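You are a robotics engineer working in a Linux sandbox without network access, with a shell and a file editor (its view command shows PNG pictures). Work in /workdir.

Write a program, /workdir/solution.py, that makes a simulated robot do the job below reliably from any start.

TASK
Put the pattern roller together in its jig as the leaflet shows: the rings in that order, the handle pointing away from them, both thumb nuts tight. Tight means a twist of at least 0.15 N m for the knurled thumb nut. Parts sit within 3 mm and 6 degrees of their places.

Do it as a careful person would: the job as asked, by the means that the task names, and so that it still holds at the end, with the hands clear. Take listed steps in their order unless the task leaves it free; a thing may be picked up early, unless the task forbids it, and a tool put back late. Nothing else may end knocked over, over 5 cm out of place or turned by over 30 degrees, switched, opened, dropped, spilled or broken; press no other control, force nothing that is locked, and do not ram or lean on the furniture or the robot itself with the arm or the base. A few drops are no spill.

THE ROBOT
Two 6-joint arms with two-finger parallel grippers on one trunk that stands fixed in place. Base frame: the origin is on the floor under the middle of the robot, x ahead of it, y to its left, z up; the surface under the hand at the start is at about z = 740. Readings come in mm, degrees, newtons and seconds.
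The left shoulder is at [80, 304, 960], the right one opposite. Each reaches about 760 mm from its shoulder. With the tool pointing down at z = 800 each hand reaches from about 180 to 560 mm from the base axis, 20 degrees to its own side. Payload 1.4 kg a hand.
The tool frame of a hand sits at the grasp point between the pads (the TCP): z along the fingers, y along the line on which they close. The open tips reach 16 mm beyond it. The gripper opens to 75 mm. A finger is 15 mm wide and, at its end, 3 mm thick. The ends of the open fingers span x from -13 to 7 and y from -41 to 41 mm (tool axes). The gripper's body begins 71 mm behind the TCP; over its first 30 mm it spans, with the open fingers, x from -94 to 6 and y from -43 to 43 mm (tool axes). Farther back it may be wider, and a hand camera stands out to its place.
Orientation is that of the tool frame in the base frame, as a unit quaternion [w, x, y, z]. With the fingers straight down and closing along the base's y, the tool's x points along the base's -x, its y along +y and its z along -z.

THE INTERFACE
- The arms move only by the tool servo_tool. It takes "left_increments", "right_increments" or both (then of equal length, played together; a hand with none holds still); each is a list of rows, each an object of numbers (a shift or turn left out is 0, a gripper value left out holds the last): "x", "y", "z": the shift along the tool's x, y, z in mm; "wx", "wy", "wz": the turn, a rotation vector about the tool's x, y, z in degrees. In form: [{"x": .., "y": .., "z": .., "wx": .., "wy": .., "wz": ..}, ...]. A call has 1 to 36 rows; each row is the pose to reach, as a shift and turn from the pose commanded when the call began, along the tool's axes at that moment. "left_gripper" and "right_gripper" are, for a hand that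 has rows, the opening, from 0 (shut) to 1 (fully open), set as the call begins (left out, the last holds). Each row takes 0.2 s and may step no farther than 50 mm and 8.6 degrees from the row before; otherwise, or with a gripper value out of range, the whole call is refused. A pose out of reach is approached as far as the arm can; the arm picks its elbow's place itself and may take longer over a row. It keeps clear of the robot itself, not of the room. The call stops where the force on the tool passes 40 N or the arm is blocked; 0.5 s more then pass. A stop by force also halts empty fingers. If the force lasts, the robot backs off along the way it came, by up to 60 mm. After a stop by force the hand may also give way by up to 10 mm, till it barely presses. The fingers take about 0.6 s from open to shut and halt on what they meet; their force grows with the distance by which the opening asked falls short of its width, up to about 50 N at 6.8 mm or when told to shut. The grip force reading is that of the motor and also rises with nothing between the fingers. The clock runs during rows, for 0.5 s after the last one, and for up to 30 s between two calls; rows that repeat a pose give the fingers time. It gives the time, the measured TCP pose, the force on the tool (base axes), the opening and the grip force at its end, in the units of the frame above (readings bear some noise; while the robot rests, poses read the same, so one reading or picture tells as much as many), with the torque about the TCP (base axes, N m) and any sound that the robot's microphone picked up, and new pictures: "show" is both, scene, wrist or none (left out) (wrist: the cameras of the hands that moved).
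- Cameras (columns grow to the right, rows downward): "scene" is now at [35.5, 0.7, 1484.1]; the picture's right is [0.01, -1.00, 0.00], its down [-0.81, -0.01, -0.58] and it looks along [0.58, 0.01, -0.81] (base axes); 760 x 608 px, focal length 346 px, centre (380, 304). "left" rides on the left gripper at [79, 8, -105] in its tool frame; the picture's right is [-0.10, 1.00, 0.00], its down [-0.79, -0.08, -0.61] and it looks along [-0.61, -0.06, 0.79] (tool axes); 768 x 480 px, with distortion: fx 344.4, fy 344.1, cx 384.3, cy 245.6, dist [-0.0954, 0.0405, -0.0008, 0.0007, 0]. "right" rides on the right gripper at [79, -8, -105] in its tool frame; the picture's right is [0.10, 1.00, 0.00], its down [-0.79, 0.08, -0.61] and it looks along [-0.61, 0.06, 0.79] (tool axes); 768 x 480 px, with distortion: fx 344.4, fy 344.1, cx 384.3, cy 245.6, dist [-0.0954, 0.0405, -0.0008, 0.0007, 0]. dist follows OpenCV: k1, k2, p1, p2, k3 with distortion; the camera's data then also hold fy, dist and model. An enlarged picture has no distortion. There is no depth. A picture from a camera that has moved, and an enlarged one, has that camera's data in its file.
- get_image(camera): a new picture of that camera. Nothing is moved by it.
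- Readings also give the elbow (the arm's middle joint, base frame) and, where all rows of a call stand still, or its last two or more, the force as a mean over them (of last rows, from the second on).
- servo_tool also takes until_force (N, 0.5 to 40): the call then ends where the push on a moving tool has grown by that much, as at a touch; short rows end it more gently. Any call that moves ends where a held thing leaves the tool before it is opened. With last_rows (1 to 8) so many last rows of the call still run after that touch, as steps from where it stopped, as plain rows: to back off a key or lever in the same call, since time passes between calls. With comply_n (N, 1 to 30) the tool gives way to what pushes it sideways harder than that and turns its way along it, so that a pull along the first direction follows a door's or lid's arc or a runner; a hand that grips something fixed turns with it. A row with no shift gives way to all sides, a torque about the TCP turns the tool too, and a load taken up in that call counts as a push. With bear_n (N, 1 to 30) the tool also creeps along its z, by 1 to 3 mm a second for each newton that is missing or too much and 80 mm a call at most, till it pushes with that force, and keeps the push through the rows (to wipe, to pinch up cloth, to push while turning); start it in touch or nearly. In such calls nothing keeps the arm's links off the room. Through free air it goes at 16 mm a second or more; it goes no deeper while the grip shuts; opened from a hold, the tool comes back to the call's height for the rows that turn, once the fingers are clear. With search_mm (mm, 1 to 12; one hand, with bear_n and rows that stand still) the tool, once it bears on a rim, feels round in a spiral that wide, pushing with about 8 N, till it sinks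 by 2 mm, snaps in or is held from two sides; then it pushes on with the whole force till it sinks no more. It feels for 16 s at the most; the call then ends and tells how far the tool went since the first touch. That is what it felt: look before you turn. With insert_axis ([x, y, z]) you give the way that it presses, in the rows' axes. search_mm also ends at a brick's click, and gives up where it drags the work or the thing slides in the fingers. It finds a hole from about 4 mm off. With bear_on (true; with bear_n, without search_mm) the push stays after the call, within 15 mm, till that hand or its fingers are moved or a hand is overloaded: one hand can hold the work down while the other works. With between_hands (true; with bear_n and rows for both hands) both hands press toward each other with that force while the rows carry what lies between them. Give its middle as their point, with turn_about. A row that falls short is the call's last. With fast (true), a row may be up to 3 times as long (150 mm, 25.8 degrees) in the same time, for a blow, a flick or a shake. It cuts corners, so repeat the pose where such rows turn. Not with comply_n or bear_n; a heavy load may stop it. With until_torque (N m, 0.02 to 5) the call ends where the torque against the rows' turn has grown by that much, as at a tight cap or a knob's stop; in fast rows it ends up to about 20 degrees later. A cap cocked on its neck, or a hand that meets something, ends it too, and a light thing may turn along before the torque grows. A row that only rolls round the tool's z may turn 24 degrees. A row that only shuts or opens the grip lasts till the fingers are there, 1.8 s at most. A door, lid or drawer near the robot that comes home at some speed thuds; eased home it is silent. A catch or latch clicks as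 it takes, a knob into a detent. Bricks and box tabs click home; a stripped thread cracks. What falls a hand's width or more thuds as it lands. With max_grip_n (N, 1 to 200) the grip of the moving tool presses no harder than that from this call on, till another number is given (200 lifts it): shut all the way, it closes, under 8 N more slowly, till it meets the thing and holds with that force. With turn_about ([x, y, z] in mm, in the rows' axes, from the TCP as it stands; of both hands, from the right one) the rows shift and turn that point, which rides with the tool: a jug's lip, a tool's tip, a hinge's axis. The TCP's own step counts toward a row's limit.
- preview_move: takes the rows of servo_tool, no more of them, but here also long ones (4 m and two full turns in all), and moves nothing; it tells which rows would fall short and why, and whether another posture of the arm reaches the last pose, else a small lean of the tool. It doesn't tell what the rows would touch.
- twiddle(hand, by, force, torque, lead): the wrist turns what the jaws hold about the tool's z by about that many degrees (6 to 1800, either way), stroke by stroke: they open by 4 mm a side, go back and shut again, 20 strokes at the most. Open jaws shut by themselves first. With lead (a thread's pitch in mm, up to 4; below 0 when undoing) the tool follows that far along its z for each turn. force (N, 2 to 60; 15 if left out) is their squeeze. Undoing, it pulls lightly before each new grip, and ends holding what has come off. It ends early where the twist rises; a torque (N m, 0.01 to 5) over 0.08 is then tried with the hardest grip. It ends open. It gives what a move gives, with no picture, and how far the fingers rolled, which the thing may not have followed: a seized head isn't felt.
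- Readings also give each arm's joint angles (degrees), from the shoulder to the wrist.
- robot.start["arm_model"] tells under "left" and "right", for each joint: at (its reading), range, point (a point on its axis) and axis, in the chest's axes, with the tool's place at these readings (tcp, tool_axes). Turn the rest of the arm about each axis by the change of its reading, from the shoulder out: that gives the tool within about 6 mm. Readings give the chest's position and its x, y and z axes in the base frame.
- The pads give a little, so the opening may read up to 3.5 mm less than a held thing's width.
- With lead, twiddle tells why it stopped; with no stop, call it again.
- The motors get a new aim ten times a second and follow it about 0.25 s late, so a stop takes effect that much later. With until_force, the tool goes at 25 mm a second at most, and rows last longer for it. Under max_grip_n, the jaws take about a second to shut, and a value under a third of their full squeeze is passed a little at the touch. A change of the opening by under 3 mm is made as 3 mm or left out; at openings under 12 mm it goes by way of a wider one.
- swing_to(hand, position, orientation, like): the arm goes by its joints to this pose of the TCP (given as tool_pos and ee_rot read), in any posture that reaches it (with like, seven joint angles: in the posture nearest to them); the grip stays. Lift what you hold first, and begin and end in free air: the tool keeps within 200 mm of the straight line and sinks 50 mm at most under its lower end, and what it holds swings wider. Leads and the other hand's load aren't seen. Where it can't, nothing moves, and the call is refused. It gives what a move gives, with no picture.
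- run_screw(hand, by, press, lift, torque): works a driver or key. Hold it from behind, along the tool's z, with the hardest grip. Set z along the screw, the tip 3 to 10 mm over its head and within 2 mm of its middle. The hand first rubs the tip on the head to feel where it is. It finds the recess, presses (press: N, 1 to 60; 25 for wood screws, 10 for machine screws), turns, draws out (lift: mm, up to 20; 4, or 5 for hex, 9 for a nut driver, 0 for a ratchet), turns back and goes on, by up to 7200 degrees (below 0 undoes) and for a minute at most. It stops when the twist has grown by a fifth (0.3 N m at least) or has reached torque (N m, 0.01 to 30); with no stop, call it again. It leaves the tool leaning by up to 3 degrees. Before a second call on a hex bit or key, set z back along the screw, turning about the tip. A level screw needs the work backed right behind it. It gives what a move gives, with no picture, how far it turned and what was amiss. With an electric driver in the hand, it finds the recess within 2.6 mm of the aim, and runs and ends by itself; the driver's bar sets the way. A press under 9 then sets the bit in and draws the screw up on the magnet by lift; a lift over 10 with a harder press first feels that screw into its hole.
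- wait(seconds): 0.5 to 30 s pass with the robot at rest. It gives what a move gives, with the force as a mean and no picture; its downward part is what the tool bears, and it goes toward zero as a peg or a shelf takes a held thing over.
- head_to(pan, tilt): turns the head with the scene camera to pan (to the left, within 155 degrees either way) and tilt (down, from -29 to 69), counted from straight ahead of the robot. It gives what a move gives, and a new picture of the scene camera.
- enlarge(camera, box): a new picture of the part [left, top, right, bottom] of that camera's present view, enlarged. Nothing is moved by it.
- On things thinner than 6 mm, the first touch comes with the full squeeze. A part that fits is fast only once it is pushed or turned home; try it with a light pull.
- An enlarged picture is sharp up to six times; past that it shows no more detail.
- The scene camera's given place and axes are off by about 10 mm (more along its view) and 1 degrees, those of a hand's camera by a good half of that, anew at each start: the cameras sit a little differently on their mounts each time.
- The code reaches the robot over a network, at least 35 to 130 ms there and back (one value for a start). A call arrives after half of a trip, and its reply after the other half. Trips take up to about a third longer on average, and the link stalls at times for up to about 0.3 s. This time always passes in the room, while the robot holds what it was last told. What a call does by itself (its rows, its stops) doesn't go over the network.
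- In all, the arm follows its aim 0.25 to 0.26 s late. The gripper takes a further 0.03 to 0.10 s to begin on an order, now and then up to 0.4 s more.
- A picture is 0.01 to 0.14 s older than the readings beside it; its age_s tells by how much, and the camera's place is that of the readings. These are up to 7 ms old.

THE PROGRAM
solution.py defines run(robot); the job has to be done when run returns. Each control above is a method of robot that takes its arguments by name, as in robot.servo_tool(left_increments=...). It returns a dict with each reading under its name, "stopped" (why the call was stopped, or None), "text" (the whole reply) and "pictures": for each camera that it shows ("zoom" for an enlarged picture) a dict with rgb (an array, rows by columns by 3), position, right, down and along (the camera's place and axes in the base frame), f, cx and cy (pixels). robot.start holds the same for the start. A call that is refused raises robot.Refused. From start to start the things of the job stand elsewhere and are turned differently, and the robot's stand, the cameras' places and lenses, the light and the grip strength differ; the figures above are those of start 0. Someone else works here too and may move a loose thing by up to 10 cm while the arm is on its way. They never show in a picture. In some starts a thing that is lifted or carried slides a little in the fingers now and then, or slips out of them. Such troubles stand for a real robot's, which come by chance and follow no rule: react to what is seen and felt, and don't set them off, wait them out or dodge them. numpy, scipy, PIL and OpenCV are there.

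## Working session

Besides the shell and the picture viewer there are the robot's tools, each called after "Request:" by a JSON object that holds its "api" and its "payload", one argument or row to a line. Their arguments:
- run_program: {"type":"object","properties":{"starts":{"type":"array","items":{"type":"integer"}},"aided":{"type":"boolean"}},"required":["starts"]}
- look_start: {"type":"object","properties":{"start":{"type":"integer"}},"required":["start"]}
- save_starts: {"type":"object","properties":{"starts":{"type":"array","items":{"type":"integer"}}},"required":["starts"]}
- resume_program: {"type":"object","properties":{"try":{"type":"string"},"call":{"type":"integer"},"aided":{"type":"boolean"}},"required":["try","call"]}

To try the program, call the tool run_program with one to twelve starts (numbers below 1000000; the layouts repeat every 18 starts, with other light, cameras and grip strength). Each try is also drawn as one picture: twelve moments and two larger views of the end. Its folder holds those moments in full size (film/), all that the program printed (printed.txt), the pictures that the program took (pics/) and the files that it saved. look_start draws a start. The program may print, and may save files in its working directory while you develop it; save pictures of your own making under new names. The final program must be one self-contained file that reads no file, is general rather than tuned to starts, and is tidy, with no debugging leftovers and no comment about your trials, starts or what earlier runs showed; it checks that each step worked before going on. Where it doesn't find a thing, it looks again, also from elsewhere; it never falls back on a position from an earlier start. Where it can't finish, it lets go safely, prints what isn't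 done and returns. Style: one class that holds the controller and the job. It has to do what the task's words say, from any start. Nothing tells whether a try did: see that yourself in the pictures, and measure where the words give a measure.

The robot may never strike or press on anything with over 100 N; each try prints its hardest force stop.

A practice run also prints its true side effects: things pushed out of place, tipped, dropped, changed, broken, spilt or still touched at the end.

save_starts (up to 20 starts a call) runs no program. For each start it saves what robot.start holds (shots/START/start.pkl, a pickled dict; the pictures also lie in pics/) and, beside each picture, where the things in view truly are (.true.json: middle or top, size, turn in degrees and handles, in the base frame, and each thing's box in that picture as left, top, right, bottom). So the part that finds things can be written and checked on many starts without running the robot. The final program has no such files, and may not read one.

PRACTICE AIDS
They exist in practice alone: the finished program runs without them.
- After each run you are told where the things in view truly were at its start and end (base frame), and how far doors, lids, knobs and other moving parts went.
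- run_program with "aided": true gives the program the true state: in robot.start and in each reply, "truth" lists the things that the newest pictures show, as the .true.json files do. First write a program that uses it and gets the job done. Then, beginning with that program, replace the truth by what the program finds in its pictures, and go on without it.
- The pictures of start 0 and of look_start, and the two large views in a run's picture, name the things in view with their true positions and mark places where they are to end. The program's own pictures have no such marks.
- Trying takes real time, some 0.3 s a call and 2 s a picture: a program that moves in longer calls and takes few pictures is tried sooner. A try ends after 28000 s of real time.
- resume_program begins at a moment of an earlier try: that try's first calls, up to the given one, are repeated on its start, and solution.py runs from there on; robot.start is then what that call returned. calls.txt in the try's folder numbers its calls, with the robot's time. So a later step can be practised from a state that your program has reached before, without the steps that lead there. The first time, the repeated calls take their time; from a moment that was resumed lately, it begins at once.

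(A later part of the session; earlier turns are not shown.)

```bash
cd /workdir && ls && wc -l src/*.py && cat build.sh && cat src/a_head.py src/b_models.py
```

```text
__pycache__
build.sh
dev
pics
runs
shots
solution.py
src
src_v4
start0
  124 src/a_head.py
  121 src/b_models.py
  174 src/c_vision.py
   72 src/d_scene.py
  158 src/e_parts.py
  165 src/f_arm.py
  180 src/g_plan.py
  123 src/h_move.py
  124 src/i_look.py
  137 src/j_work.py
   66 src/k_nuts.py
   89 src/y_main.py
  120 src/z_debug.py
 1653 total
#!/bin/bash
# build.sh [debug|final] ; build.sh resume TRY STEP [extra.py]
cd /workdir
cat src/[a-y]_*.py > solution.py
[ "$1" = final ] && exit
cat src/z_debug.py >> solution.py
if [ "$1" = resume ]; then python - "$2" "$3" <<'P'
import sys,pickle,base64,zlib
raw=open('/workdir/runs/%s/state%02d.pkl'%(sys.argv[1],int(sys.argv[2])),'rb').read(); t=pickle.loads(raw)['time']
open('/workdir/solution.py','a').write('RESUME = %r\n'%base64.b64encode(zlib.compress(raw)))
c=[l.split() for l in open('/workdir/runs/%s/calls.txt'%sys.argv[1])]
print('time',t,[x for x in c if x[3]=='servo_tool' and float(x[1])<=t+.11][-2:])
P
[ -n "$4" ] && cat "$4" >> solution.py
fi
python -m py_compile solution.py
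"""Puts the pattern roller together in its jig.

Lengths are mm, angles degrees, poses 4 x 4 matrices. The world frame is the project board's: its origin
is the middle of the board's top, x points away from the robot and z up. A part's z runs along its hole.
"""
from types import SimpleNamespace as Record

import cv2
import numpy as np
from numpy.linalg import inv, norm
from scipy.optimize import least_squares
from scipy.spatial import ConvexHull
from scipy.spatial.transform import Rotation

EYE = np.eye(4)
UP = np.array([0., 0., 1.])


def turn(axis, angle):
    """Turns about x, y or z (0, 1 or 2) by one angle or an array of them."""
    angle = np.radians(angle)
    i, j = (axis + 1) % 3, (axis + 2) % 3
    pose = np.tile(EYE, np.shape(angle) + (1, 1))
    pose[..., i, i] = pose[..., j, j] = np.cos(angle)
    pose[..., j, i] = np.sin(angle)
    pose[..., i, j] = -np.sin(angle)
    return pose


def shift(*offset):
    """Shifts by a vector, an array of vectors, or x, y and z."""
    offset = np.asarray(offset[0] if len(offset) == 1 else offset, float)
    pose = np.tile(EYE, offset.shape[:-1] + (1, 1))
    pose[..., :3, 3] = offset
    return pose


def nudge(step, pivot=(0, 0, 0)):
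    """Shifts the pivot by step[:3] and turns about it by the rotation vector step[3:]."""
    pose = EYE.copy()
    pose[:3, :3] = Rotation.from_rotvec(step[3:], degrees=True).as_matrix()
    pose[:3, 3] = step[:3] + pivot - pose[:3, :3] @ pivot
    return pose


def gap(a, b):
    """The shift and rotation vector, in the outer frame, that lead from pose a to pose b."""
    spin = Rotation.from_matrix(b[..., :3, :3] @ np.swapaxes(a[..., :3, :3], -1, -2))
    return np.concatenate([b[..., :3, 3] - a[..., :3, 3], spin.as_rotvec(degrees=True)], -1)


def moved(pose, step):
    return nudge(step, pose[:3, 3]) @ pose


def carry(pose, points):
    return points @ np.swapaxes(pose[..., :3, :3], -1, -2) + pose[..., None, :3, 3]


def unit(vector):
    return vector / (norm(vector, axis=-1, keepdims=True) + 1e-12)


def loop(z, half_x, half_y=None, corner=0., at=(0, 0), sides=40):
    """A level circle, or a level rectangle with rounded corners."""
    if half_y is None:
        half_y = corner = half_x
    else:
        sides = 16 if corner else 4
    angle = (np.arange(sides) + .5) * 2 * np.pi / sides
    ray = np.c_[np.cos(angle), np.sin(angle)]
    flat = np.sign(ray) * [half_x - corner, half_y - corner] + corner * ray / np.cos(np.pi / sides) ** .67
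    return np.c_[flat + at, np.full(sides, float(z))]


def lathe(*profile, **options):
    return np.vstack([loop(z, radius, **options) for z, radius in profile])


def block(low, high, half_x, half_y, corner=0., at=(0, 0), bevel=0.):
    levels = ((low, bevel), (low + bevel, 0), (high - bevel, 0), (high, bevel))
    return np.vstack([loop(z, half_x - cut, half_y - cut, corner and corner - cut, at) for z, cut in levels])


def shape(solids, marks=(), step=2.5, trust=1.):
    """A union of convex solids, cut up into short edges whose weight is the trust.

    Marks are further edges: (loop, 1 on top or -1 beneath, weight)."""
    edges, planes = [], []
    for points in solids:
        hull = ConvexHull(points)
        planes.append(np.unique(hull.equations.round(5), axis=0))
        for face, neighbours in enumerate(hull.neighbors):
            for corner, other in enumerate(neighbours):
                one, two = hull.equations[[face, other], :3]
                if face < other and one @ two < .9999:
                    crease = one @ two < (.8 if max(abs(one[2]), abs(two[2])) > .999 else .45)
                    edges.append((*points[np.delete(hull.simplices[face], corner)], one, two, crease, trust))
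    for points, side, weight in marks:
        edges += [(a, b, side * UP, side * UP, True, weight) for a, b in zip(points, np.roll(points, 1, 0))]
    pieces = [np.r_[a + (b - a) * (k + .5) / count, unit(b - a), one, two, crease, weight * norm(b - a) / count]
              for a, b, one, two, crease, weight in edges
              for count in [int(np.ceil(norm(b - a) / step))] for k in range(count)]
    pieces, corners = np.array(pieces), np.vstack(solids or [points for points, _, _ in marks])
    skin = np.vstack([corners, pieces[:, :3]])
    balls = [np.r_[points.mean(0), norm(points - points.mean(0), axis=1).max()] for points in solids]
    return Record(planes=planes, balls=np.array(balls), corners=corners, solids=solids,
                  skin=skin[np.unique((skin / 3).round(), axis=0, return_index=True)[1]],
                  point=pieces[:, :3], along=pieces[:, 3:6], faces=pieces[:, 6:12].reshape(-1, 2, 3),
                  crease=pieces[:, 12] > 0, weight=pieces[:, 13])


def depth(form, points):
    """How far points lie outside a shape; below zero inside."""
    return np.min([(points @ planes[:, :3].T + planes[:, 3]).max(-1) for planes in form.planes], 0)


def crust(form, spacing):
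    """Points all over a shape's surface."""
    low, high = form.corners.min(0), form.corners.max(0)
    grid = np.stack(np.meshgrid(*map(np.arange, low + .1, high, [1.5] * 3)), -1).reshape(-1, 3)
    outside = depth(form, grid)
    points = np.vstack([form.corners, grid[(outside < 0) & (outside > -1.6)]])
    return np.vstack([form.corners, points[np.unique((points / spacing).round(), axis=0, return_index=True)[1]]])


# The work: heights above the board, and the parts' shapes. The board's own height is a first guess.
BOARD_HEIGHT, TABLE, FOOT, SHOULDER, TIP = 752., -12., 8., 120.8, 141.8
JIG = shift(35, 20, 0)
ROUND_ROD, SQUARE_ROD = 25., -25.
ROD_ENDS = np.array([(0, y, z) for y in (-33, 33) for z in (100, TIP + 3)])
LYING = turn(1, 90)


def both_faces(half, loops):
    return [(points + side * half * UP, side, weight) for side in (1, -1) for points, weight in loops]


BOARD_TOP = shape([block(-.01, 0, 150, 380)], step=10)
BOARD = shape([block(TABLE + .5, 0, 149.5, 379.3)], step=8)
BENCH = shape([block(TABLE - 30, TABLE, 400, 600, at=(185, 0))], step=100)
FITTINGS = shape([block(0, FOOT - .15, 27.4, 52.4, at=JIG[:2, 3])]
                 + [block(0, 5, 20, 3, at=(-35, y)) for y in (-188, -212)]
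                 + [lathe((0, 3.5), (14, 3.5), at=(90, y), sides=16) for y in (-200, -260)])
FRAME = shape([lathe((FOOT, 3.97), (SHOULDER - .4, 3.97), (SHOULDER, 3.6), at=(0, ROUND_ROD), sides=32),
               block(FOOT, SHOULDER - .7, 3.9, 3.9, at=(0, SQUARE_ROD))]
              + [lathe((SHOULDER - drop, 2.96), (TIP - 1.4, 2.96), (TIP, 2), at=(0, y), sides=24)
                 for y, drop in ((ROUND_ROD, 0), (SQUARE_ROD, .7))],
              [(loop(FOOT, 13, 38, 4), 1, 1)], step=2)
RING = shape([lathe((-8.05, 18.3), (-6.9, 19.6), (6.9, 19.6), (8.05, 18.3), sides=56)],
             both_faces(8.05, [(loop(0, 18.3, sides=56), 1), (loop(0, 7.98), 3), (loop(0, 4.42), 3)]), trust=.4)
BUSH = shape([lathe((-4.05, 10.4), (-3.35, 11), (3.35, 11), (4.05, 10.4))], both_faces(4.05, [(loop(0, 4.75), 2)]), step=1.5)
SLEEVE = shape([lathe((-22.2, 8.46), (-21.55, 8.95), (21.55, 8.95), (22.2, 8.46))], both_faces(22.2, [(loop(0, 6.25), 1)]))
NUT = shape([lathe((-2.8, 11.9), (-1.5, 12.25), (5.7, 12.25), (7.05, 11.4)), lathe((-7, 7.1), (-2.8, 7.1))],
            both_faces(7.05, [(loop(0, 3.64), 2)]), step=1.5)
PLATE = shape([block(-4, 4, 38, 13.05, 4.2)], both_faces(4, [(loop(0, 3.3, at=(x, 0), sides=24), 2) for x in (25, -25)]))
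HANDLE = shape([block(-12, 12, 12.05, 12.05, 3.2),
                carry(LYING, lathe((12, 7.5), (45, 11), (85, 12), (108, 10.4), (114, 5.1), sides=32))],
               both_faces(12, [(loop(0, 4.32, 4.32), 2)]))


# The hand, in the tool's frame. A finger's inner face is at y = 0.
FINGER_LINE = np.array([(-55.1, 2.5, -38), (-6.7, 0, 15.4), (6, 0, 16), (6, 3.1, 17.2), (6.3, 7.8, -10.7),
                        (6.4, 22, -45)])
FINGER_CUTS = [[(x, y, z) for x in (6.5, front) for y in (0, thick)]
               for z, front, thick in ((16, -7, 3), (-11, -31, 8), (-45, -69, 22), (-58, -94, 28), (-71, -94, 30))]
FINGER_LINES = {side: shape([], [(FINGER_LINE * (1, side, 1), -1, 1)], step=1.) for side in (1, -1)}
FINGERS = {side: shape([np.array(cuts) * (1, side, 1) for cuts in (FINGER_CUTS[0] + FINGER_CUTS[1],
                                                                   sum(FINGER_CUTS[1:], []))]) for side in (1, -1)}
PALM = shape([block(-101, -71, 51, 46, at=(-44, 0)), lathe((-205, 36), (-101, 32), at=(-44, 0), sides=12),
              block(-137, -113, 48, 18, at=(28, 0)), carry(shift(79, 0, -105) @ turn(1, -37.5), block(-30, 0, 18, 27))])
FINGER_CRUST, PALM_CRUST = crust(FINGERS[1], 5), crust(PALM, 8)

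# The arm: offsets from joint to joint, the joints' axes and ranges, and (link, kg, centre) of its masses.
LINKS = np.array([(20., 0, 0), (0, 0, 264), (-60, 0, 245), (0, 0, 74), (0, 0, 0)])
AXES, TOOL = (2, 1, 1, 1, 0, 2), np.array([44.2, 0, 166.3])
LOWEST, HIGHEST = np.array([-148, -88, 25, -88, 2, -118]), np.array([173, 118, 175, 88, 178, 118])
MASSES = [(1, 1.4, (0, 0, 132)), (2, 1., (-30, 0, 122)), (3, .45, (0, 0, 50)), (4, .4, (0, 0, 20)), (5, .7, (5, 0, 70))]
# Its errors: joint offsets, joint sag per N m, the stand's pose and the camera's mount.
USUAL_ERRORS = np.r_[np.zeros(6), 0, .04, .05, .7, .9, 1.2, np.zeros(12)]
ERROR_SPREAD = np.array([.5, .7, 1.2, 2, 2, 3.5, .01, .1, .3, .4, .5, 1, 12, 12, 12, 1, 1, 1, 6, 6, 6, .5, .5, .5])
# The play between the first joint's motor and its link, either way.
BACKLASH = .13

# What the hands keep out of: the things at the table's ends and, in the base frame, the robot.
CLUTTER = shape([block(TABLE, 105, 200, 120, at=(260, y)) for y in (-535, 535)], step=500)
TRUNK = shape([block(700, 880, 150, 600), lathe((700, 70), (1500, 70), sides=12)]
              + [lathe((700, 92), (1080, 92), at=(60, y), sides=12) for y in (-300, 300)], step=500)
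MARGINS = np.array([2., 4, 7, 12, 22])
CELL, FLOOR_PLAN = 1.5, np.mgrid[-600:460:1.5, -700:700:1.5].astype(np.float32)
PARKED = np.array([-35, -1.5, 97, 84.5, 90, -35])
PAD, STANDOFF, GRIP_FORCE = np.array([-.5, 0, 6]), 55., 30.


def kind(form, colour, count, width, rests, leans=(), holds=None, twins=None):
    """What is known of a kind of part.

    Rests and leans are how it may lie, holds the frames on whose y the fingers close across its width,
    twins the turns that make no difference to it."""
    spins = turn(2, np.arange(0, 360, 10))
    return Record(form=form, colour=colour, count=count, width=width, rests=rests, leans=leans,
                  half=form.corners[:, 2].max(), round=holds is None, holds=spins if holds is None else np.array(holds),
                  twins=np.array([*spins, *spins @ FLIP] if twins is None else twins))


FLIP, ABOUT_TURN = turn(0, 180), turn(2, 180)
AROUND, HALF_AROUND = np.arange(0, 360, 30), np.arange(0, 180, 15)
DISC_RESTS = [EYE, *turn(2, HALF_AROUND) @ LYING]
DISC_LEANS = [*turn(2, AROUND) @ turn(1, 18), *turn(2, AROUND) @ turn(1, 35)]
KINDS = {
    'teal ring': kind(RING, 'teal', 2, 40, DISC_RESTS, DISC_LEANS),
    'pink ring': kind(RING, 'pink', 2, 40, DISC_RESTS, DISC_LEANS),
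    'yellow ring': kind(RING, 'yellow', 2, 40, DISC_RESTS, DISC_LEANS),
    'sleeve': kind(SLEEVE, 'black', 2, 18, DISC_RESTS),
    'plate': kind(PLATE, 'red', 1, 26, [*turn(2, np.arange(0, 180, 6)), *turn(2, np.arange(0, 180, 10)) @ turn(0, 90)],
                  holds=[shift(x, 0, 0) @ way for x in (0, -12, 12, -24, 24) for way in (EYE, ABOUT_TURN)],
                  twins=[EYE, FLIP, ABOUT_TURN, FLIP @ ABOUT_TURN]),
    'handle': kind(HANDLE, 'wood', 1, 22, [pose @ turn(0, roll) for pose in turn(2, np.arange(0, 360, 6)) for roll in (0, 90)],
                   holds=[shift(x, 0, 0) @ turn(0, roll) @ way for x in (38, 58) for roll in HALF_AROUND
                          for way in (EYE, ABOUT_TURN)], twins=[EYE, FLIP]),
    'nut': kind(NUT, 'brass', 2, 24, [EYE, FLIP, *turn(2, np.arange(0, 360, 20)) @ LYING],
                [*turn(2, AROUND) @ turn(1, 30), *turn(2, AROUND) @ turn(1, 150)], twins=turn(2, np.arange(0, 360, 10))),
    'bush': kind(BUSH, 'white', 2, 22, DISC_RESTS, DISC_LEANS),
}


def step_of(index, name, y, z):
    """A step of the leaflet: a part's seat on the frame, the rims that its underside passes, and where it is let go."""
    half = KINDS[name].half
    rims = [rim for rim in (TIP, SHOULDER) if rim > z - half + 5]
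    drop = {'handle': 1., 'plate': 3., 'nut': 7.}.get(name) or np.clip(SHOULDER - 10 + half - z, 3.5, 50)
    return Record(index=index, name=name, pose=shift(0, y, z) @ turn(2, -90), rims=rims, drop=drop)


STEPS = [step_of(index, *seat) for index, seat in enumerate([
    ('bush', ROUND_ROD, 12), ('sleeve', SQUARE_ROD, 30), ('teal ring', ROUND_ROD, 24), ('yellow ring', ROUND_ROD, 40),
    ('pink ring', ROUND_ROD, 56), ('handle', SQUARE_ROD, 64), ('pink ring', ROUND_ROD, 72), ('teal ring', ROUND_ROD, 88),
    ('yellow ring', ROUND_ROD, 104), ('bush', ROUND_ROD, 116), ('sleeve', SQUARE_ROD, 98), ('plate', 0, 124.5),
    ('nut', ROUND_ROD, 135.5), ('nut', SQUARE_ROD, 135.5)])]
# Where to feel for a hole, along and across the camera's line of sight.
FEELERS = [(0, 0), (0, 0), (-.6, 0), (.6, 0), (0, 0), (-1.2, 0), (1.2, 0), (0, .6), (0, -.6), (0, 0)]
# The twists at which a nut counts as run down and as tight, in N m.
SNUG, TIGHT = .12, .25
```

```bash
cd /workdir && cat src/c_vision.py
```

```text
class Roller:
    # ---------------------------------------------------------------- fitting shapes to pictures

    @staticmethod
    def project(view, points):
        """Pixels and distances of world points."""
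        local = (points - view.pose[:3, 3]) @ view.pose[:3, :3]
        return local[..., :2] / np.maximum(local[..., 2:], 1) * view.f + view.centre, local[..., 2]

    @staticmethod
    def ray(view, pixels):
        flat = (np.asarray(pixels) - view.centre) / view.f
        return np.concatenate([flat, np.ones_like(flat[..., :1])], -1) @ view.pose[:3, :3].T

    def ground(self, view, pixels, height):
        """The points at this height that the pixels show."""
        ray, eye = self.ray(view, pixels), view.pose[:3, 3]
        return eye + ray * ((height - eye[2]) / np.minimum(ray[..., 2:], -1e-3))

    @staticmethod
    def sample(image, pixels):
        grid = pixels.reshape(-1, pixels.shape[-2], 2).astype(np.float32)
        values = cv2.remap(image, grid, None, cv2.INTER_LINEAR, borderMode=cv2.BORDER_REPLICATE)
        return values.reshape(pixels.shape[:-1] + image.shape[2:])

    @staticmethod
    def hidden(eye, points, things, margin):
        """Which points lie behind the things, grown by the margin, as seen from the eye."""
        covered = np.zeros(len(points), bool)
        for form, pose in things:
            back = inv(pose)
            origin = carry(back, eye[None])[0]
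            rays = carry(back, points) - origin
            length = norm(rays, axis=1)
            for planes, ball in zip(form.planes, form.balls):
                middle = ball[:3] - origin
                near = np.flatnonzero(middle @ middle - (rays @ middle / length) ** 2 < (ball[3] + 2) ** 2)
                slope = rays[near] @ planes[:, :3].T
                cross = (margin - planes[:, :3] @ origin - planes[:, 3]) / np.where(abs(slope) < 1e-9, 1e-9, slope)
                enter = np.where(slope < 0, cross, 0).max(1)
                leave = np.where(slope < 0, 1, cross).min(1)
                covered[near[enter < np.minimum(leave, 1)]] = True
        return covered

    def outline(self, view, things, screens=()):
        """The edges of the things (pairs of shape and pose) that the view shows: points, directions, weights."""
        eye, found = view.pose[:3, 3], []
        for form, pose in things:
            sight = unit(carry(inv(pose), eye[None]) - form.point)
            facing = np.einsum('nkj,nj->nk', form.faces, sight)
            shown = (facing.max(1) > 0) & (form.crease | (facing.min(1) <= 0))
            shown &= ~(form.crease & (facing.min(1) > 0) & (facing.max(1) < .12))
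            found.append(np.c_[carry(pose, form.point[shown]), form.along[shown] @ pose[:3, :3].T, form.weight[shown]])
        found = np.vstack(found)
        pixels, distance = self.project(view, found[:, :3])
        found = found[(distance > 20) & (pixels > 4).all(1) & (pixels < np.array(view.rgb.shape[1::-1]) - 5).all(1)]
        found = found[~self.hidden(eye, found[:, :3], things, -.08)]
        found = found[~self.hidden(eye, found[:, :3], screens, .6)]
        return found[:, :3], found[:, 3:6], found[:, 6]

    def across(self, view, points, along):
        """Pixels of edge points, the edges' normals in the picture, and how much they are foreshortened."""
        pixels, distance = self.project(view, points)
        run = self.project(view, points + .1 * along)[0] - pixels
        return pixels, unit(run)[:, ::-1] * [1, -1], norm(run, axis=1) * 10 * distance / view.f

    @staticmethod
    def grain(view, scale):
        """The direction of the picture's edges as cosine and sine of twice their angle, at a reduced size."""
        if scale not in view.cache:
            small = cv2.resize(view.rgb, None, fx=1 / scale, fy=1 / scale, interpolation=cv2.INTER_AREA)
            small = cv2.GaussianBlur(np.log(small + 15), (0, 0), .7)
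            dx, dy = cv2.Sobel(small, -1, 1, 0, scale=1 / 8), cv2.Sobel(small, -1, 0, 1, scale=1 / 8)
            xx, yy, xy = (dx * dx).sum(2), (dy * dy).sum(2), (dx * dy).sum(2)
            field = np.dstack([xx - yy, 2 * xy]) / (xx + yy + .05 ** 2)[..., None]
            view.cache[scale] = cv2.GaussianBlur(field, (0, 0), .6)
        return view.cache[scale]

    def seek(self, view, things, radius, screens=()):
        """Slides the things across the view, by up to the radius, to where the picture has their edges.

        Gives the score and the shift."""
        points, along, weight = self.outline(view, things, screens)
        if len(points) < 12:
            return 0., EYE
        every = len(points) // 160 + 1
        points, along, weight = points[::every], along[::every], weight[::every]
        pixels, normal, seen = self.across(view, points, along)
        size = self.project(view, points.mean(0))[1] / view.f
        scale = int(np.clip(round(.4 / size), 1, 4))
        span = int(min(radius / size / scale + 1, 90))
        field = self.grain(view, scale)
        pattern = np.c_[normal[:, 0] ** 2 - normal[:, 1] ** 2, 2 * normal.prod(1)] * (weight * seen)[:, None]
        spots = ((pixels + .5) / scale - .5).round().astype(int)
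        low, high = spots.min(0), spots.max(0) + 1
        template = np.zeros((*(high - low)[::-1], 2), np.float32)
        np.add.at(template, tuple((spots - low).T[::-1]), pattern / (weight @ seen))
        window = cv2.warpAffine(field, np.c_[np.eye(2), span - low], tuple(map(int, high - low + 2 * span)))
        _, score, _, best = cv2.minMaxLoc(cv2.matchTemplate(window, template, cv2.TM_CCORR))
        return score, shift(view.pose[:3, :2] @ (np.array(best) - span) * scale * size)

    def align(self, view, things, slack, screens):
        """Searches widely for the motion of the things, about the eye, that lays them on the picture's edges."""
        points, along, weight = self.outline(view, things, screens)
        if len(points) < 12:
            return EYE
        eye, chance = view.pose[:3, 3], weight * self.across(view, points, along)[2]
        chosen = self.dice.choice(len(points), 240, p=chance / chance.sum())
        points, normal = points[chosen], self.across(view, points[chosen], along[chosen])[1]
        pattern = np.c_[normal[:, 0] ** 2 - normal[:, 1] ** 2, 2 * normal.prod(1)]
        best = np.zeros((1, 6))
        for scale, spread in ((8, 1), (8, .4), (6, .25), (4, .15), (4, .08), (3, .05)):
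            steps = best[self.dice.integers(len(best), size=3000)] + self.dice.normal(size=(3000, 6)) * slack * spread
            spin = Rotation.from_rotvec(steps[:, 3:], degrees=True).as_matrix()
            pixels = self.project(view, (points - eye) @ spin.transpose(0, 2, 1) + eye + steps[:, None, :3])[0]
            field = cv2.copyMakeBorder(self.grain(view, scale), 1, 1, 1, 1, cv2.BORDER_CONSTANT)
            score = (self.sample(field, (pixels + .5) / scale + .5) * pattern).sum(2).mean(1)
            best = steps[np.argsort(.003 * np.square(steps / slack).sum(1) - score)[:25]]
        return nudge(best[0], eye)

    def edges(self, view, pixels, normal, reach):
        """Offsets along the normals to the clearest edge within reach, and how clear it is (0 to 1)."""
        offsets = np.arange(-reach - 2, reach + 2.1, .5 if reach < 5 else 1.)
        line = pixels[:, None] + normal[:, None] * offsets[:, None]
        side = normal[:, None, ::-1] * [1, -1]
        colour = sum(self.sample(view.rgb, line + k * side) for k in (-1.5, 0, 1.5)) / 3
        lag = 2 if reach < 5 else 1
        slope = norm(colour[:, 2 * lag:] - colour[:, :-2 * lag], axis=2)
        offsets, rows = offsets[lag:-lag], np.arange(len(pixels))
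        peaks = (slope[:, 1:-1] >= slope[:, :-2]) & (slope[:, 1:-1] > slope[:, 2:])
        clear = slope / (slope + .12 * colour[:, lag:-lag].mean(2) + 4)
        best = (clear[:, 1:-1] * peaks * np.exp(-.5 * (offsets[1:-1] / reach) ** 2)).argmax(1) + 1
        before, top, after = slope[rows, best - 1], slope[rows, best], slope[rows, best + 1]
        between = np.clip((after - before) / (2 * (2 * top - before - after) + 1e-6), -.5, .5)
        strength = np.clip((clear[rows, best] - .2) / .35, 0, 1) * peaks[rows, best - 1]
        return offsets[best] + between * (offsets[1] - offsets[0]), strength

    def fit(self, views, things, pivot, slack, screens=(), reaches=(8, 5, 3, 2, 2)):
        """Moves the things, as one body, onto their edges in the views.

        Slack is how far the six freedoms about the pivot may be off. Gives the motion, the share of the
        outline that was found and the information matrix."""
        step, prior = np.zeros(6), np.diag(1 / np.square(slack))
        information, share = np.zeros((6, 6)), 0.
        for reach in reaches:
            motion = nudge(step, pivot)
            placed = [(form, motion @ pose) for form, pose in things]
            rows = []
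            for view in views:
                points, along, weight = self.outline(view, placed, screens)
                if len(points) < 8:
                    continue
                pixels, normal, seen = self.across(view, points, along)
                offset, strength = self.edges(view, pixels, normal, reach)
                distance = self.project(view, points)[1]
                pull = np.c_[normal, -(normal * (pixels - view.centre)).sum(1) / view.f] @ view.pose[:3, :3].T
                pull *= (view.f / distance)[:, None]
                twist = np.radians(np.cross(points - pivot - step[:3], pull))
                blur = np.hypot(.35, .04 * view.f / distance)
                rows.append(np.c_[pull, twist, offset, strength, weight * seen, blur])
            if not rows:
                return EYE, 0., information
            rows = np.vstack(rows)
            slopes, (offset, strength, weight, blur) = rows[:, :6], rows[:, 6:].T
            change = np.zeros(6)
            for width in np.geomspace(reach, max(.5, reach / 4), 5):
                miss = offset - slopes @ change
                trust = strength * weight * min(.2, 60 / weight.sum()) / blur ** 2 / (1 + (miss / width) ** 2) ** 2
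                information = slopes.T @ (slopes * trust[:, None])
                change = np.linalg.solve(information + prior, slopes.T @ (trust * offset) - prior @ step)
            step = step + change
            share = (strength * (abs(offset - slopes @ change) < 2.5 * blur)) @ weight / weight.sum()
        return nudge(step, pivot), share, information
```

```bash
cd /workdir && cat src/d_scene.py src/e_parts.py
```

```text
    # ---------------------------------------------------------------- the scene camera

    @staticmethod
    def as_view(picture, pose=None, gain=1.):
        if pose is None:
            pose = shift(picture['position'])
            axes = np.array([picture['right'], picture['down'], picture['along']]).T
            pose[:3, :3] = Rotation.from_matrix(axes).as_matrix()
        return Record(rgb=(picture['rgb'] * gain).astype(np.float32), pose=pose, f=picture['f'],
                      centre=np.array([picture['cx'], picture['cy']]) - .5, cache={})

    def mosaic(self, whole, corners):
        """The part of the scene camera's view that holds the corners, stitched from enlarged pictures."""
        size = np.array(whole.rgb.shape[1::-1])
        tile, pixels = size // 4, self.project(whole, corners)[0].clip(0, size)
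        count = np.ceil(np.ptp(pixels, axis=0) / tile).astype(int)
        first = np.clip((pixels.min(0) + pixels.max(0) - count * tile) / 2, 0, size - count * tile).astype(int)
        rows = []
        for row in range(count[1]):
            rows.append([])
            for column in range(count[0]):
                left, top = map(int, first + tile * (column, row))
                box = [left, top, left + int(tile[0]), top + int(tile[1])]
                piece = self.as_view(self.robot.enlarge(camera='scene', box=box)['pictures']['zoom'])
                small = cv2.resize(piece.rgb, tuple(map(int, tile)), interpolation=cv2.INTER_AREA)
                plain = whole.rgb[box[1]:box[3], box[0]:box[2]]
                fair = (np.maximum(small, plain) < 245) & (small > 15)
                rows[-1].append(piece.rgb * np.median(plain[fair] / small[fair]))
                if not row and not column:
                    view = piece
        view.rgb, view.pose = np.vstack([np.hstack(row) for row in rows]), whole.pose
        return view

    def find_board(self, view):
        """The board's pose in the frame of the view, or None. It is the large oblong less red than the table."""
        x, y = np.mgrid[100:850:5, -700:700:5]
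        pixels = self.project(view, np.dstack([x, y, np.full(x.shape, BOARD_HEIGHT)]))[0]
        soft = cv2.GaussianBlur(view.rgb, (0, 0), 1.5) + 5
        redness = np.log(soft[..., 0] / soft[..., 1])
        plan = self.sample(redness, pixels).clip(*np.percentile(redness, (3, 90)))
        inner, outer = cv2.blur(plan, (152, 60)), cv2.blur(plan, (164, 72))
        spot = np.unravel_index((outer - inner).argmax(), plan.shape)
        border = (outer[spot] * 164 * 72 - inner[spot] * 152 * 60) / (164 * 72 - 152 * 60)
        mask = cv2.GaussianBlur((redness < (border + inner[spot]) / 2) * np.float32(200), (0, 0), 3)
        stencil = Record(**{**vars(view), 'rgb': np.dstack([mask] * 3)})
        pose = shift(x[spot], y[spot], BOARD_HEIGHT)
        slack = (30, 30, 30, 2, 2, 5)
        pose = self.fit([stencil], [(BOARD_TOP, pose)], pose[:3, 3], slack, reaches=(60, 40, 20, 10, 5))[0] @ pose
        motion, share, _ = self.fit([view], self.fixed(pose), pose[:3, 3], slack, reaches=(4, 3, 2, 2))
        return motion @ pose if share > .35 else None

    @staticmethod
    def fixed(board=EYE):
        return [(BOARD, board), (FITTINGS, board), (FRAME, board @ JIG)]

    def white_gain(self, view):
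        """The gains that turn the board's top into a set grey."""
        x, y = np.mgrid[-140:141:10, -370:371:10]
        pixels, distance = self.project(view, np.dstack([x, y, 0 * x]))
        shown = (distance > 0) & (pixels > 0).all(-1) & (pixels < view.rgb.shape[1::-1]).all(-1)
        return 128 / np.median(self.sample(view.rgb, pixels)[shown], axis=0)

    def find_leaflet(self, view):
        """A shape around the leaflet, which leans behind the board and is paler than the table."""
        x, y = np.mgrid[158:330:2, -400:400:2]
        plan = np.log(self.sample(view.rgb, self.project(view, np.dstack([x, y, np.full(x.shape, TABLE)]))[0]) + 8)
        pale = cv2.morphologyEx(np.uint8(plan[..., 0] - plan[..., 2] < .13), cv2.MORPH_CLOSE, np.ones((7, 7)))
        _, labels = cv2.connectedComponents(cv2.morphologyEx(pale, cv2.MORPH_OPEN, np.ones((15, 15))))
        sheet = (labels > 0) & (labels == np.bincount(labels[-1], labels[-1] > 0).argmax())
        foot = np.vstack([np.c_[x[sheet] - 4, y[sheet]], (330, -300), (330, 300), (440, -300), (440, 300)])
        foot = np.c_[foot[ConvexHull(foot).vertices], np.full(len(ConvexHull(foot).vertices), TABLE)]
        return shape([np.vstack([foot, foot + (110, 0, 257)])], step=500)
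    # ---------------------------------------------------------------- finding the parts

    @staticmethod
    def coloured(rgb, colour):
        """Which pixels of a white-balanced picture have the colour."""
        red, green, blue = np.moveaxis(np.log(rgb + 8), -1, 0)
        warm, cold, light = red - green, blue - green, np.log((rgb.max(-1) + 8) / 136)
        glare = (abs(warm) < .06) & (light > .15)
        return {
            'teal': lambda: warm < -.45,
            'pink': lambda: (warm > .5) & (cold > .27 * warm + .04),
            'red': lambda: (warm > .5) & (cold > -.3) & (cold < .27 * warm + .04),
            'yellow': lambda: (abs(warm - .25) < .32) & (cold < -.6),
            'brass': lambda: (abs(warm - .25) < .32) & ((cold < -.45) | (light > .62) & (cold < -.12) | glare),
            'white': lambda: (abs(warm - .04) < .16) & (cold > -.09) & (light > .17),
            'black': lambda: (abs(warm) < .3) & (abs(cold) < .3) & (light < -.8),
            'wood': lambda: (warm > .17) & (warm < .5) & (cold < -.2) & (cold > -.6),
        }[colour]()

    def stencil(self, view, things, grow=0):
        """The pixels that the things cover."""
        mask = np.zeros(view.rgb.shape[:2], np.uint8)
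        for form, pose in things:
            for points in form.solids:
                pixels, distance = self.project(view, carry(pose, points))
                if distance.min() > 10:
                    hull = cv2.convexHull(pixels.round().astype(np.int32))
                    cv2.fillConvexPoly(mask, hull, 1)
                    if grow:
                        cv2.polylines(mask, [hull], True, 1, 2 * grow)
        return mask > 0

    def colour_share(self, view, name, pose, screens):
        """How much more of the part's colour its place in the picture has than the surround; None if unseen."""
        known = KINDS[name]
        pixels, distance = self.project(view, carry(pose, known.form.corners))
        rim = int(6 * view.f / max(distance.min(), 60)) + 1
        low, high = (bound.clip(0, view.rgb.shape[1::-1]).astype(int)
                     for bound in (pixels.min(0) - rim, pixels.max(0) + rim))
        if distance.min() < 20 or (high <= low).any():
            return None
        crop = Record(rgb=view.rgb[low[1]:high[1], low[0]:high[0]], pose=view.pose, f=view.f, centre=view.centre - low)
        eye, covered = view.pose[:3, 3], self.stencil(crop, [(known.form, pose)])
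        skin = carry(pose, known.form.skin[::3])
        nearer = [thing for thing in screens if self.hidden(eye, skin, [thing], -.5).any()]
        inside = covered & ~self.stencil(crop, nearer)
        if inside.sum() < .4 * cv2.contourArea(cv2.convexHull(pixels.astype(np.float32))):
            return None
        match = self.coloured(crop.rgb, known.colour)
        surround = match[~covered & ~self.stencil(crop, screens)]
        return match[inside].mean() - (surround.mean() if surround.size and name != 'handle' else 0)

    @staticmethod
    def clearance(form, pose):
        """How far a part is from what it could lie on; below zero if sunk in."""
        skin = carry(pose, form.skin)
        return min(depth(support, skin).min() for support in (BENCH, BOARD, FITTINGS))

    def hole_on_top(self, view, pose):
        """Whether the top of the handle's head is dark in its middle."""
        across = np.cross(UP, pose[:3, 0])
        spots = np.array([[pose[:3, 3] + 12 * UP + size * (i * pose[:3, 0] + j * across)
                           for i in (-1, 1) for j in (-1, 1)] for size in (1.5, 7.5)])
        middle, rim = np.median(self.sample(view.rgb, self.project(view, spots)[0]).sum(-1), axis=1)
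        return middle < .72 * rim

    def settle(self, view, name, pose, way, play):
        """Lays a measured part onto the first support along a way, within the play; level if nearly so."""
        if name == 'handle' and self.hole_on_top(view, pose) != (abs(pose[2, 2]) > .7):
            pose = pose @ turn(0, 90)
        axis = abs(pose[2, :3]).argmax()
        lean = np.cross(pose[:3, axis] * np.sign(pose[2, axis]), UP)
        if KINDS[name].round and axis != 2:
            lean = unit(np.cross(UP, pose[:3, 2])) * pose[2, 2]
        if norm(lean) < (.14 if KINDS[name].width < 25 else .07):
            pose = moved(pose, np.r_[0, 0, 0, np.degrees(lean)])
        steps = np.linspace(-play, play, 61)
        room = np.array([self.clearance(KINDS[name].form, shift(way * step) @ pose) for step in steps])
        for k in np.flatnonzero((room[:-1] > 0) & (room[1:] <= 0))[:1]:
            pose = shift(way * (steps[k] + (steps[1] - steps[0]) * room[k] / (room[k] - room[k + 1]))) @ pose
        return pose

    def identify(self, view, name, pixel, screens):
        """The part's best pose around a pixel, and how well it agrees with the picture (0 to 1)."""
        known = KINDS[name]
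        middle = (known.form.corners.min(0) + known.form.corners.max(0)) / 2
        radius = max(14, .4 * np.ptp(known.form.corners[:, 0]))

        def guess(attitude):
            height = -carry(attitude, known.form.corners)[:, 2].min()
            place = self.ground(view, pixel, height)
            if (abs(place[:2]) > (150, 380)).any():
                place = self.ground(view, pixel, height + TABLE)
            pose = shift(place) @ attitude @ shift(-middle)
            score, slide = self.seek(view, [(known.form, pose)], radius, screens)
            return score, slide @ pose

        best = (0., None)
        for attitudes in (known.rests, known.leans):
            for score, pose in sorted(map(guess, attitudes), key=lambda found: -found[0])[:3]:
                if score < .3:
                    break
                pose = self.fit([view], [(known.form, pose)], pose[:3, 3], (8, 8, 8, 5, 5, 8), screens,
                                reaches=(4, 3, 2, 2))[0] @ pose
                score = self.seek(view, [(known.form, pose)], 0, screens)[0]
                score *= min(1, (self.colour_share(view, name, pose, screens) or 0) / .35)
                if score > best[0] + .015:
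                    best = score, pose
            if best[0] > .85:
                break
        if best[1] is None:
            return best
        return best[0], self.settle(view, name, best[1], unit(best[1][:3, 3] - view.pose[:3, 3]), 30)

    def detect(self, view, name, wanted, screens):
        """Up to so many poses of this kind of part on the table, apart from the screens."""
        known = KINDS[name]
        x, y = np.mgrid[-215:235:2, -590:591:2]
        pixels, distance = self.project(view, np.dstack([x, y, np.full(x.shape, 8.)]))
        shown = (distance > 0) & (pixels > 0).all(-1) & (pixels < view.rgb.shape[1::-1]).all(-1)
        free = self.sample(self.stencil(view, screens, 2).astype(np.float32), pixels) < .5
        plan = (self.coloured(self.sample(view.rgb, pixels), known.colour) & shown & free).astype(np.float32)
        spread = known.width / 6
        ground = cv2.blur(plan, (61, 61) if name == 'handle' else (41, 41))
        plan = cv2.GaussianBlur(plan, (0, 0), spread) - 1.5 * ground
        found = []
        for _ in range(wanted + 10):
            spot = np.unravel_index(plan.argmax(), plan.shape)
            if plan[spot] < .1 or sum(score > .68 for score, _ in found) == wanted:
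                break
            score, pose = self.identify(view, name, pixels[spot], screens)
            plan[np.hypot(x - x[spot], y - y[spot]) < known.width * .6 + 10] = 0
            if score > .6 and all(norm(pose[:3, 3] - other[:3, 3]) > 12 for _, other in found):
                found.append((score, pose))
        return sorted(found, key=lambda item: -item[0])[:wanted]

    def refine(self, view, name, guesses, screens):
        """The part's pose in a close view, found from the best of the guesses; None if it isn't there."""
        form = KINDS[name].form
        tries = [(*self.seek(view, [(form, pose)], 9, screens), pose) for pose in guesses]
        _, slide, pose = max(tries, key=lambda found: found[0])
        pose = slide @ pose
        motion, share, _ = self.fit([view], [(form, pose)], pose[:3, 3], (4, 4, 4, 8, 8, 8), screens, (14, 10, 6, 4, 3, 2))
        spin = gap(EYE, inv(pose) @ motion @ pose)[5] * KINDS[name].round
        return motion @ pose @ turn(2, -spin) if share > .5 else None

    def find_on_rod(self, view, step, screens):
        """The pose of a step's part if the view shows it anywhere on its rod, else None."""
        known, seat = KINDS[step.name], step.pose[2, 3]
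        rises = np.arange(0, step.rims[-1] + known.half + 2 - seat, 1.5)
        poses = [self.frame @ shift(rise * UP) @ step.pose for rise in rises]
        if step.name == 'handle':
            poses += [poses[-1] @ shift(0, 0, rise) @ turn(1, droop) for rise in (0, 2) for droop in (5, 10, 15)]
        tries = [(*self.seek(view, [(known.form, pose)], 1.5, screens), pose) for pose in poses]
        score, _, pose = max(tries, key=lambda found: found[0])
        if score < .5:
            return None
        return self.fit([view], [(known.form, pose)], pose[:3, 3], (.1, .1, 2, .1, .1, .1), screens)[0] @ pose
```

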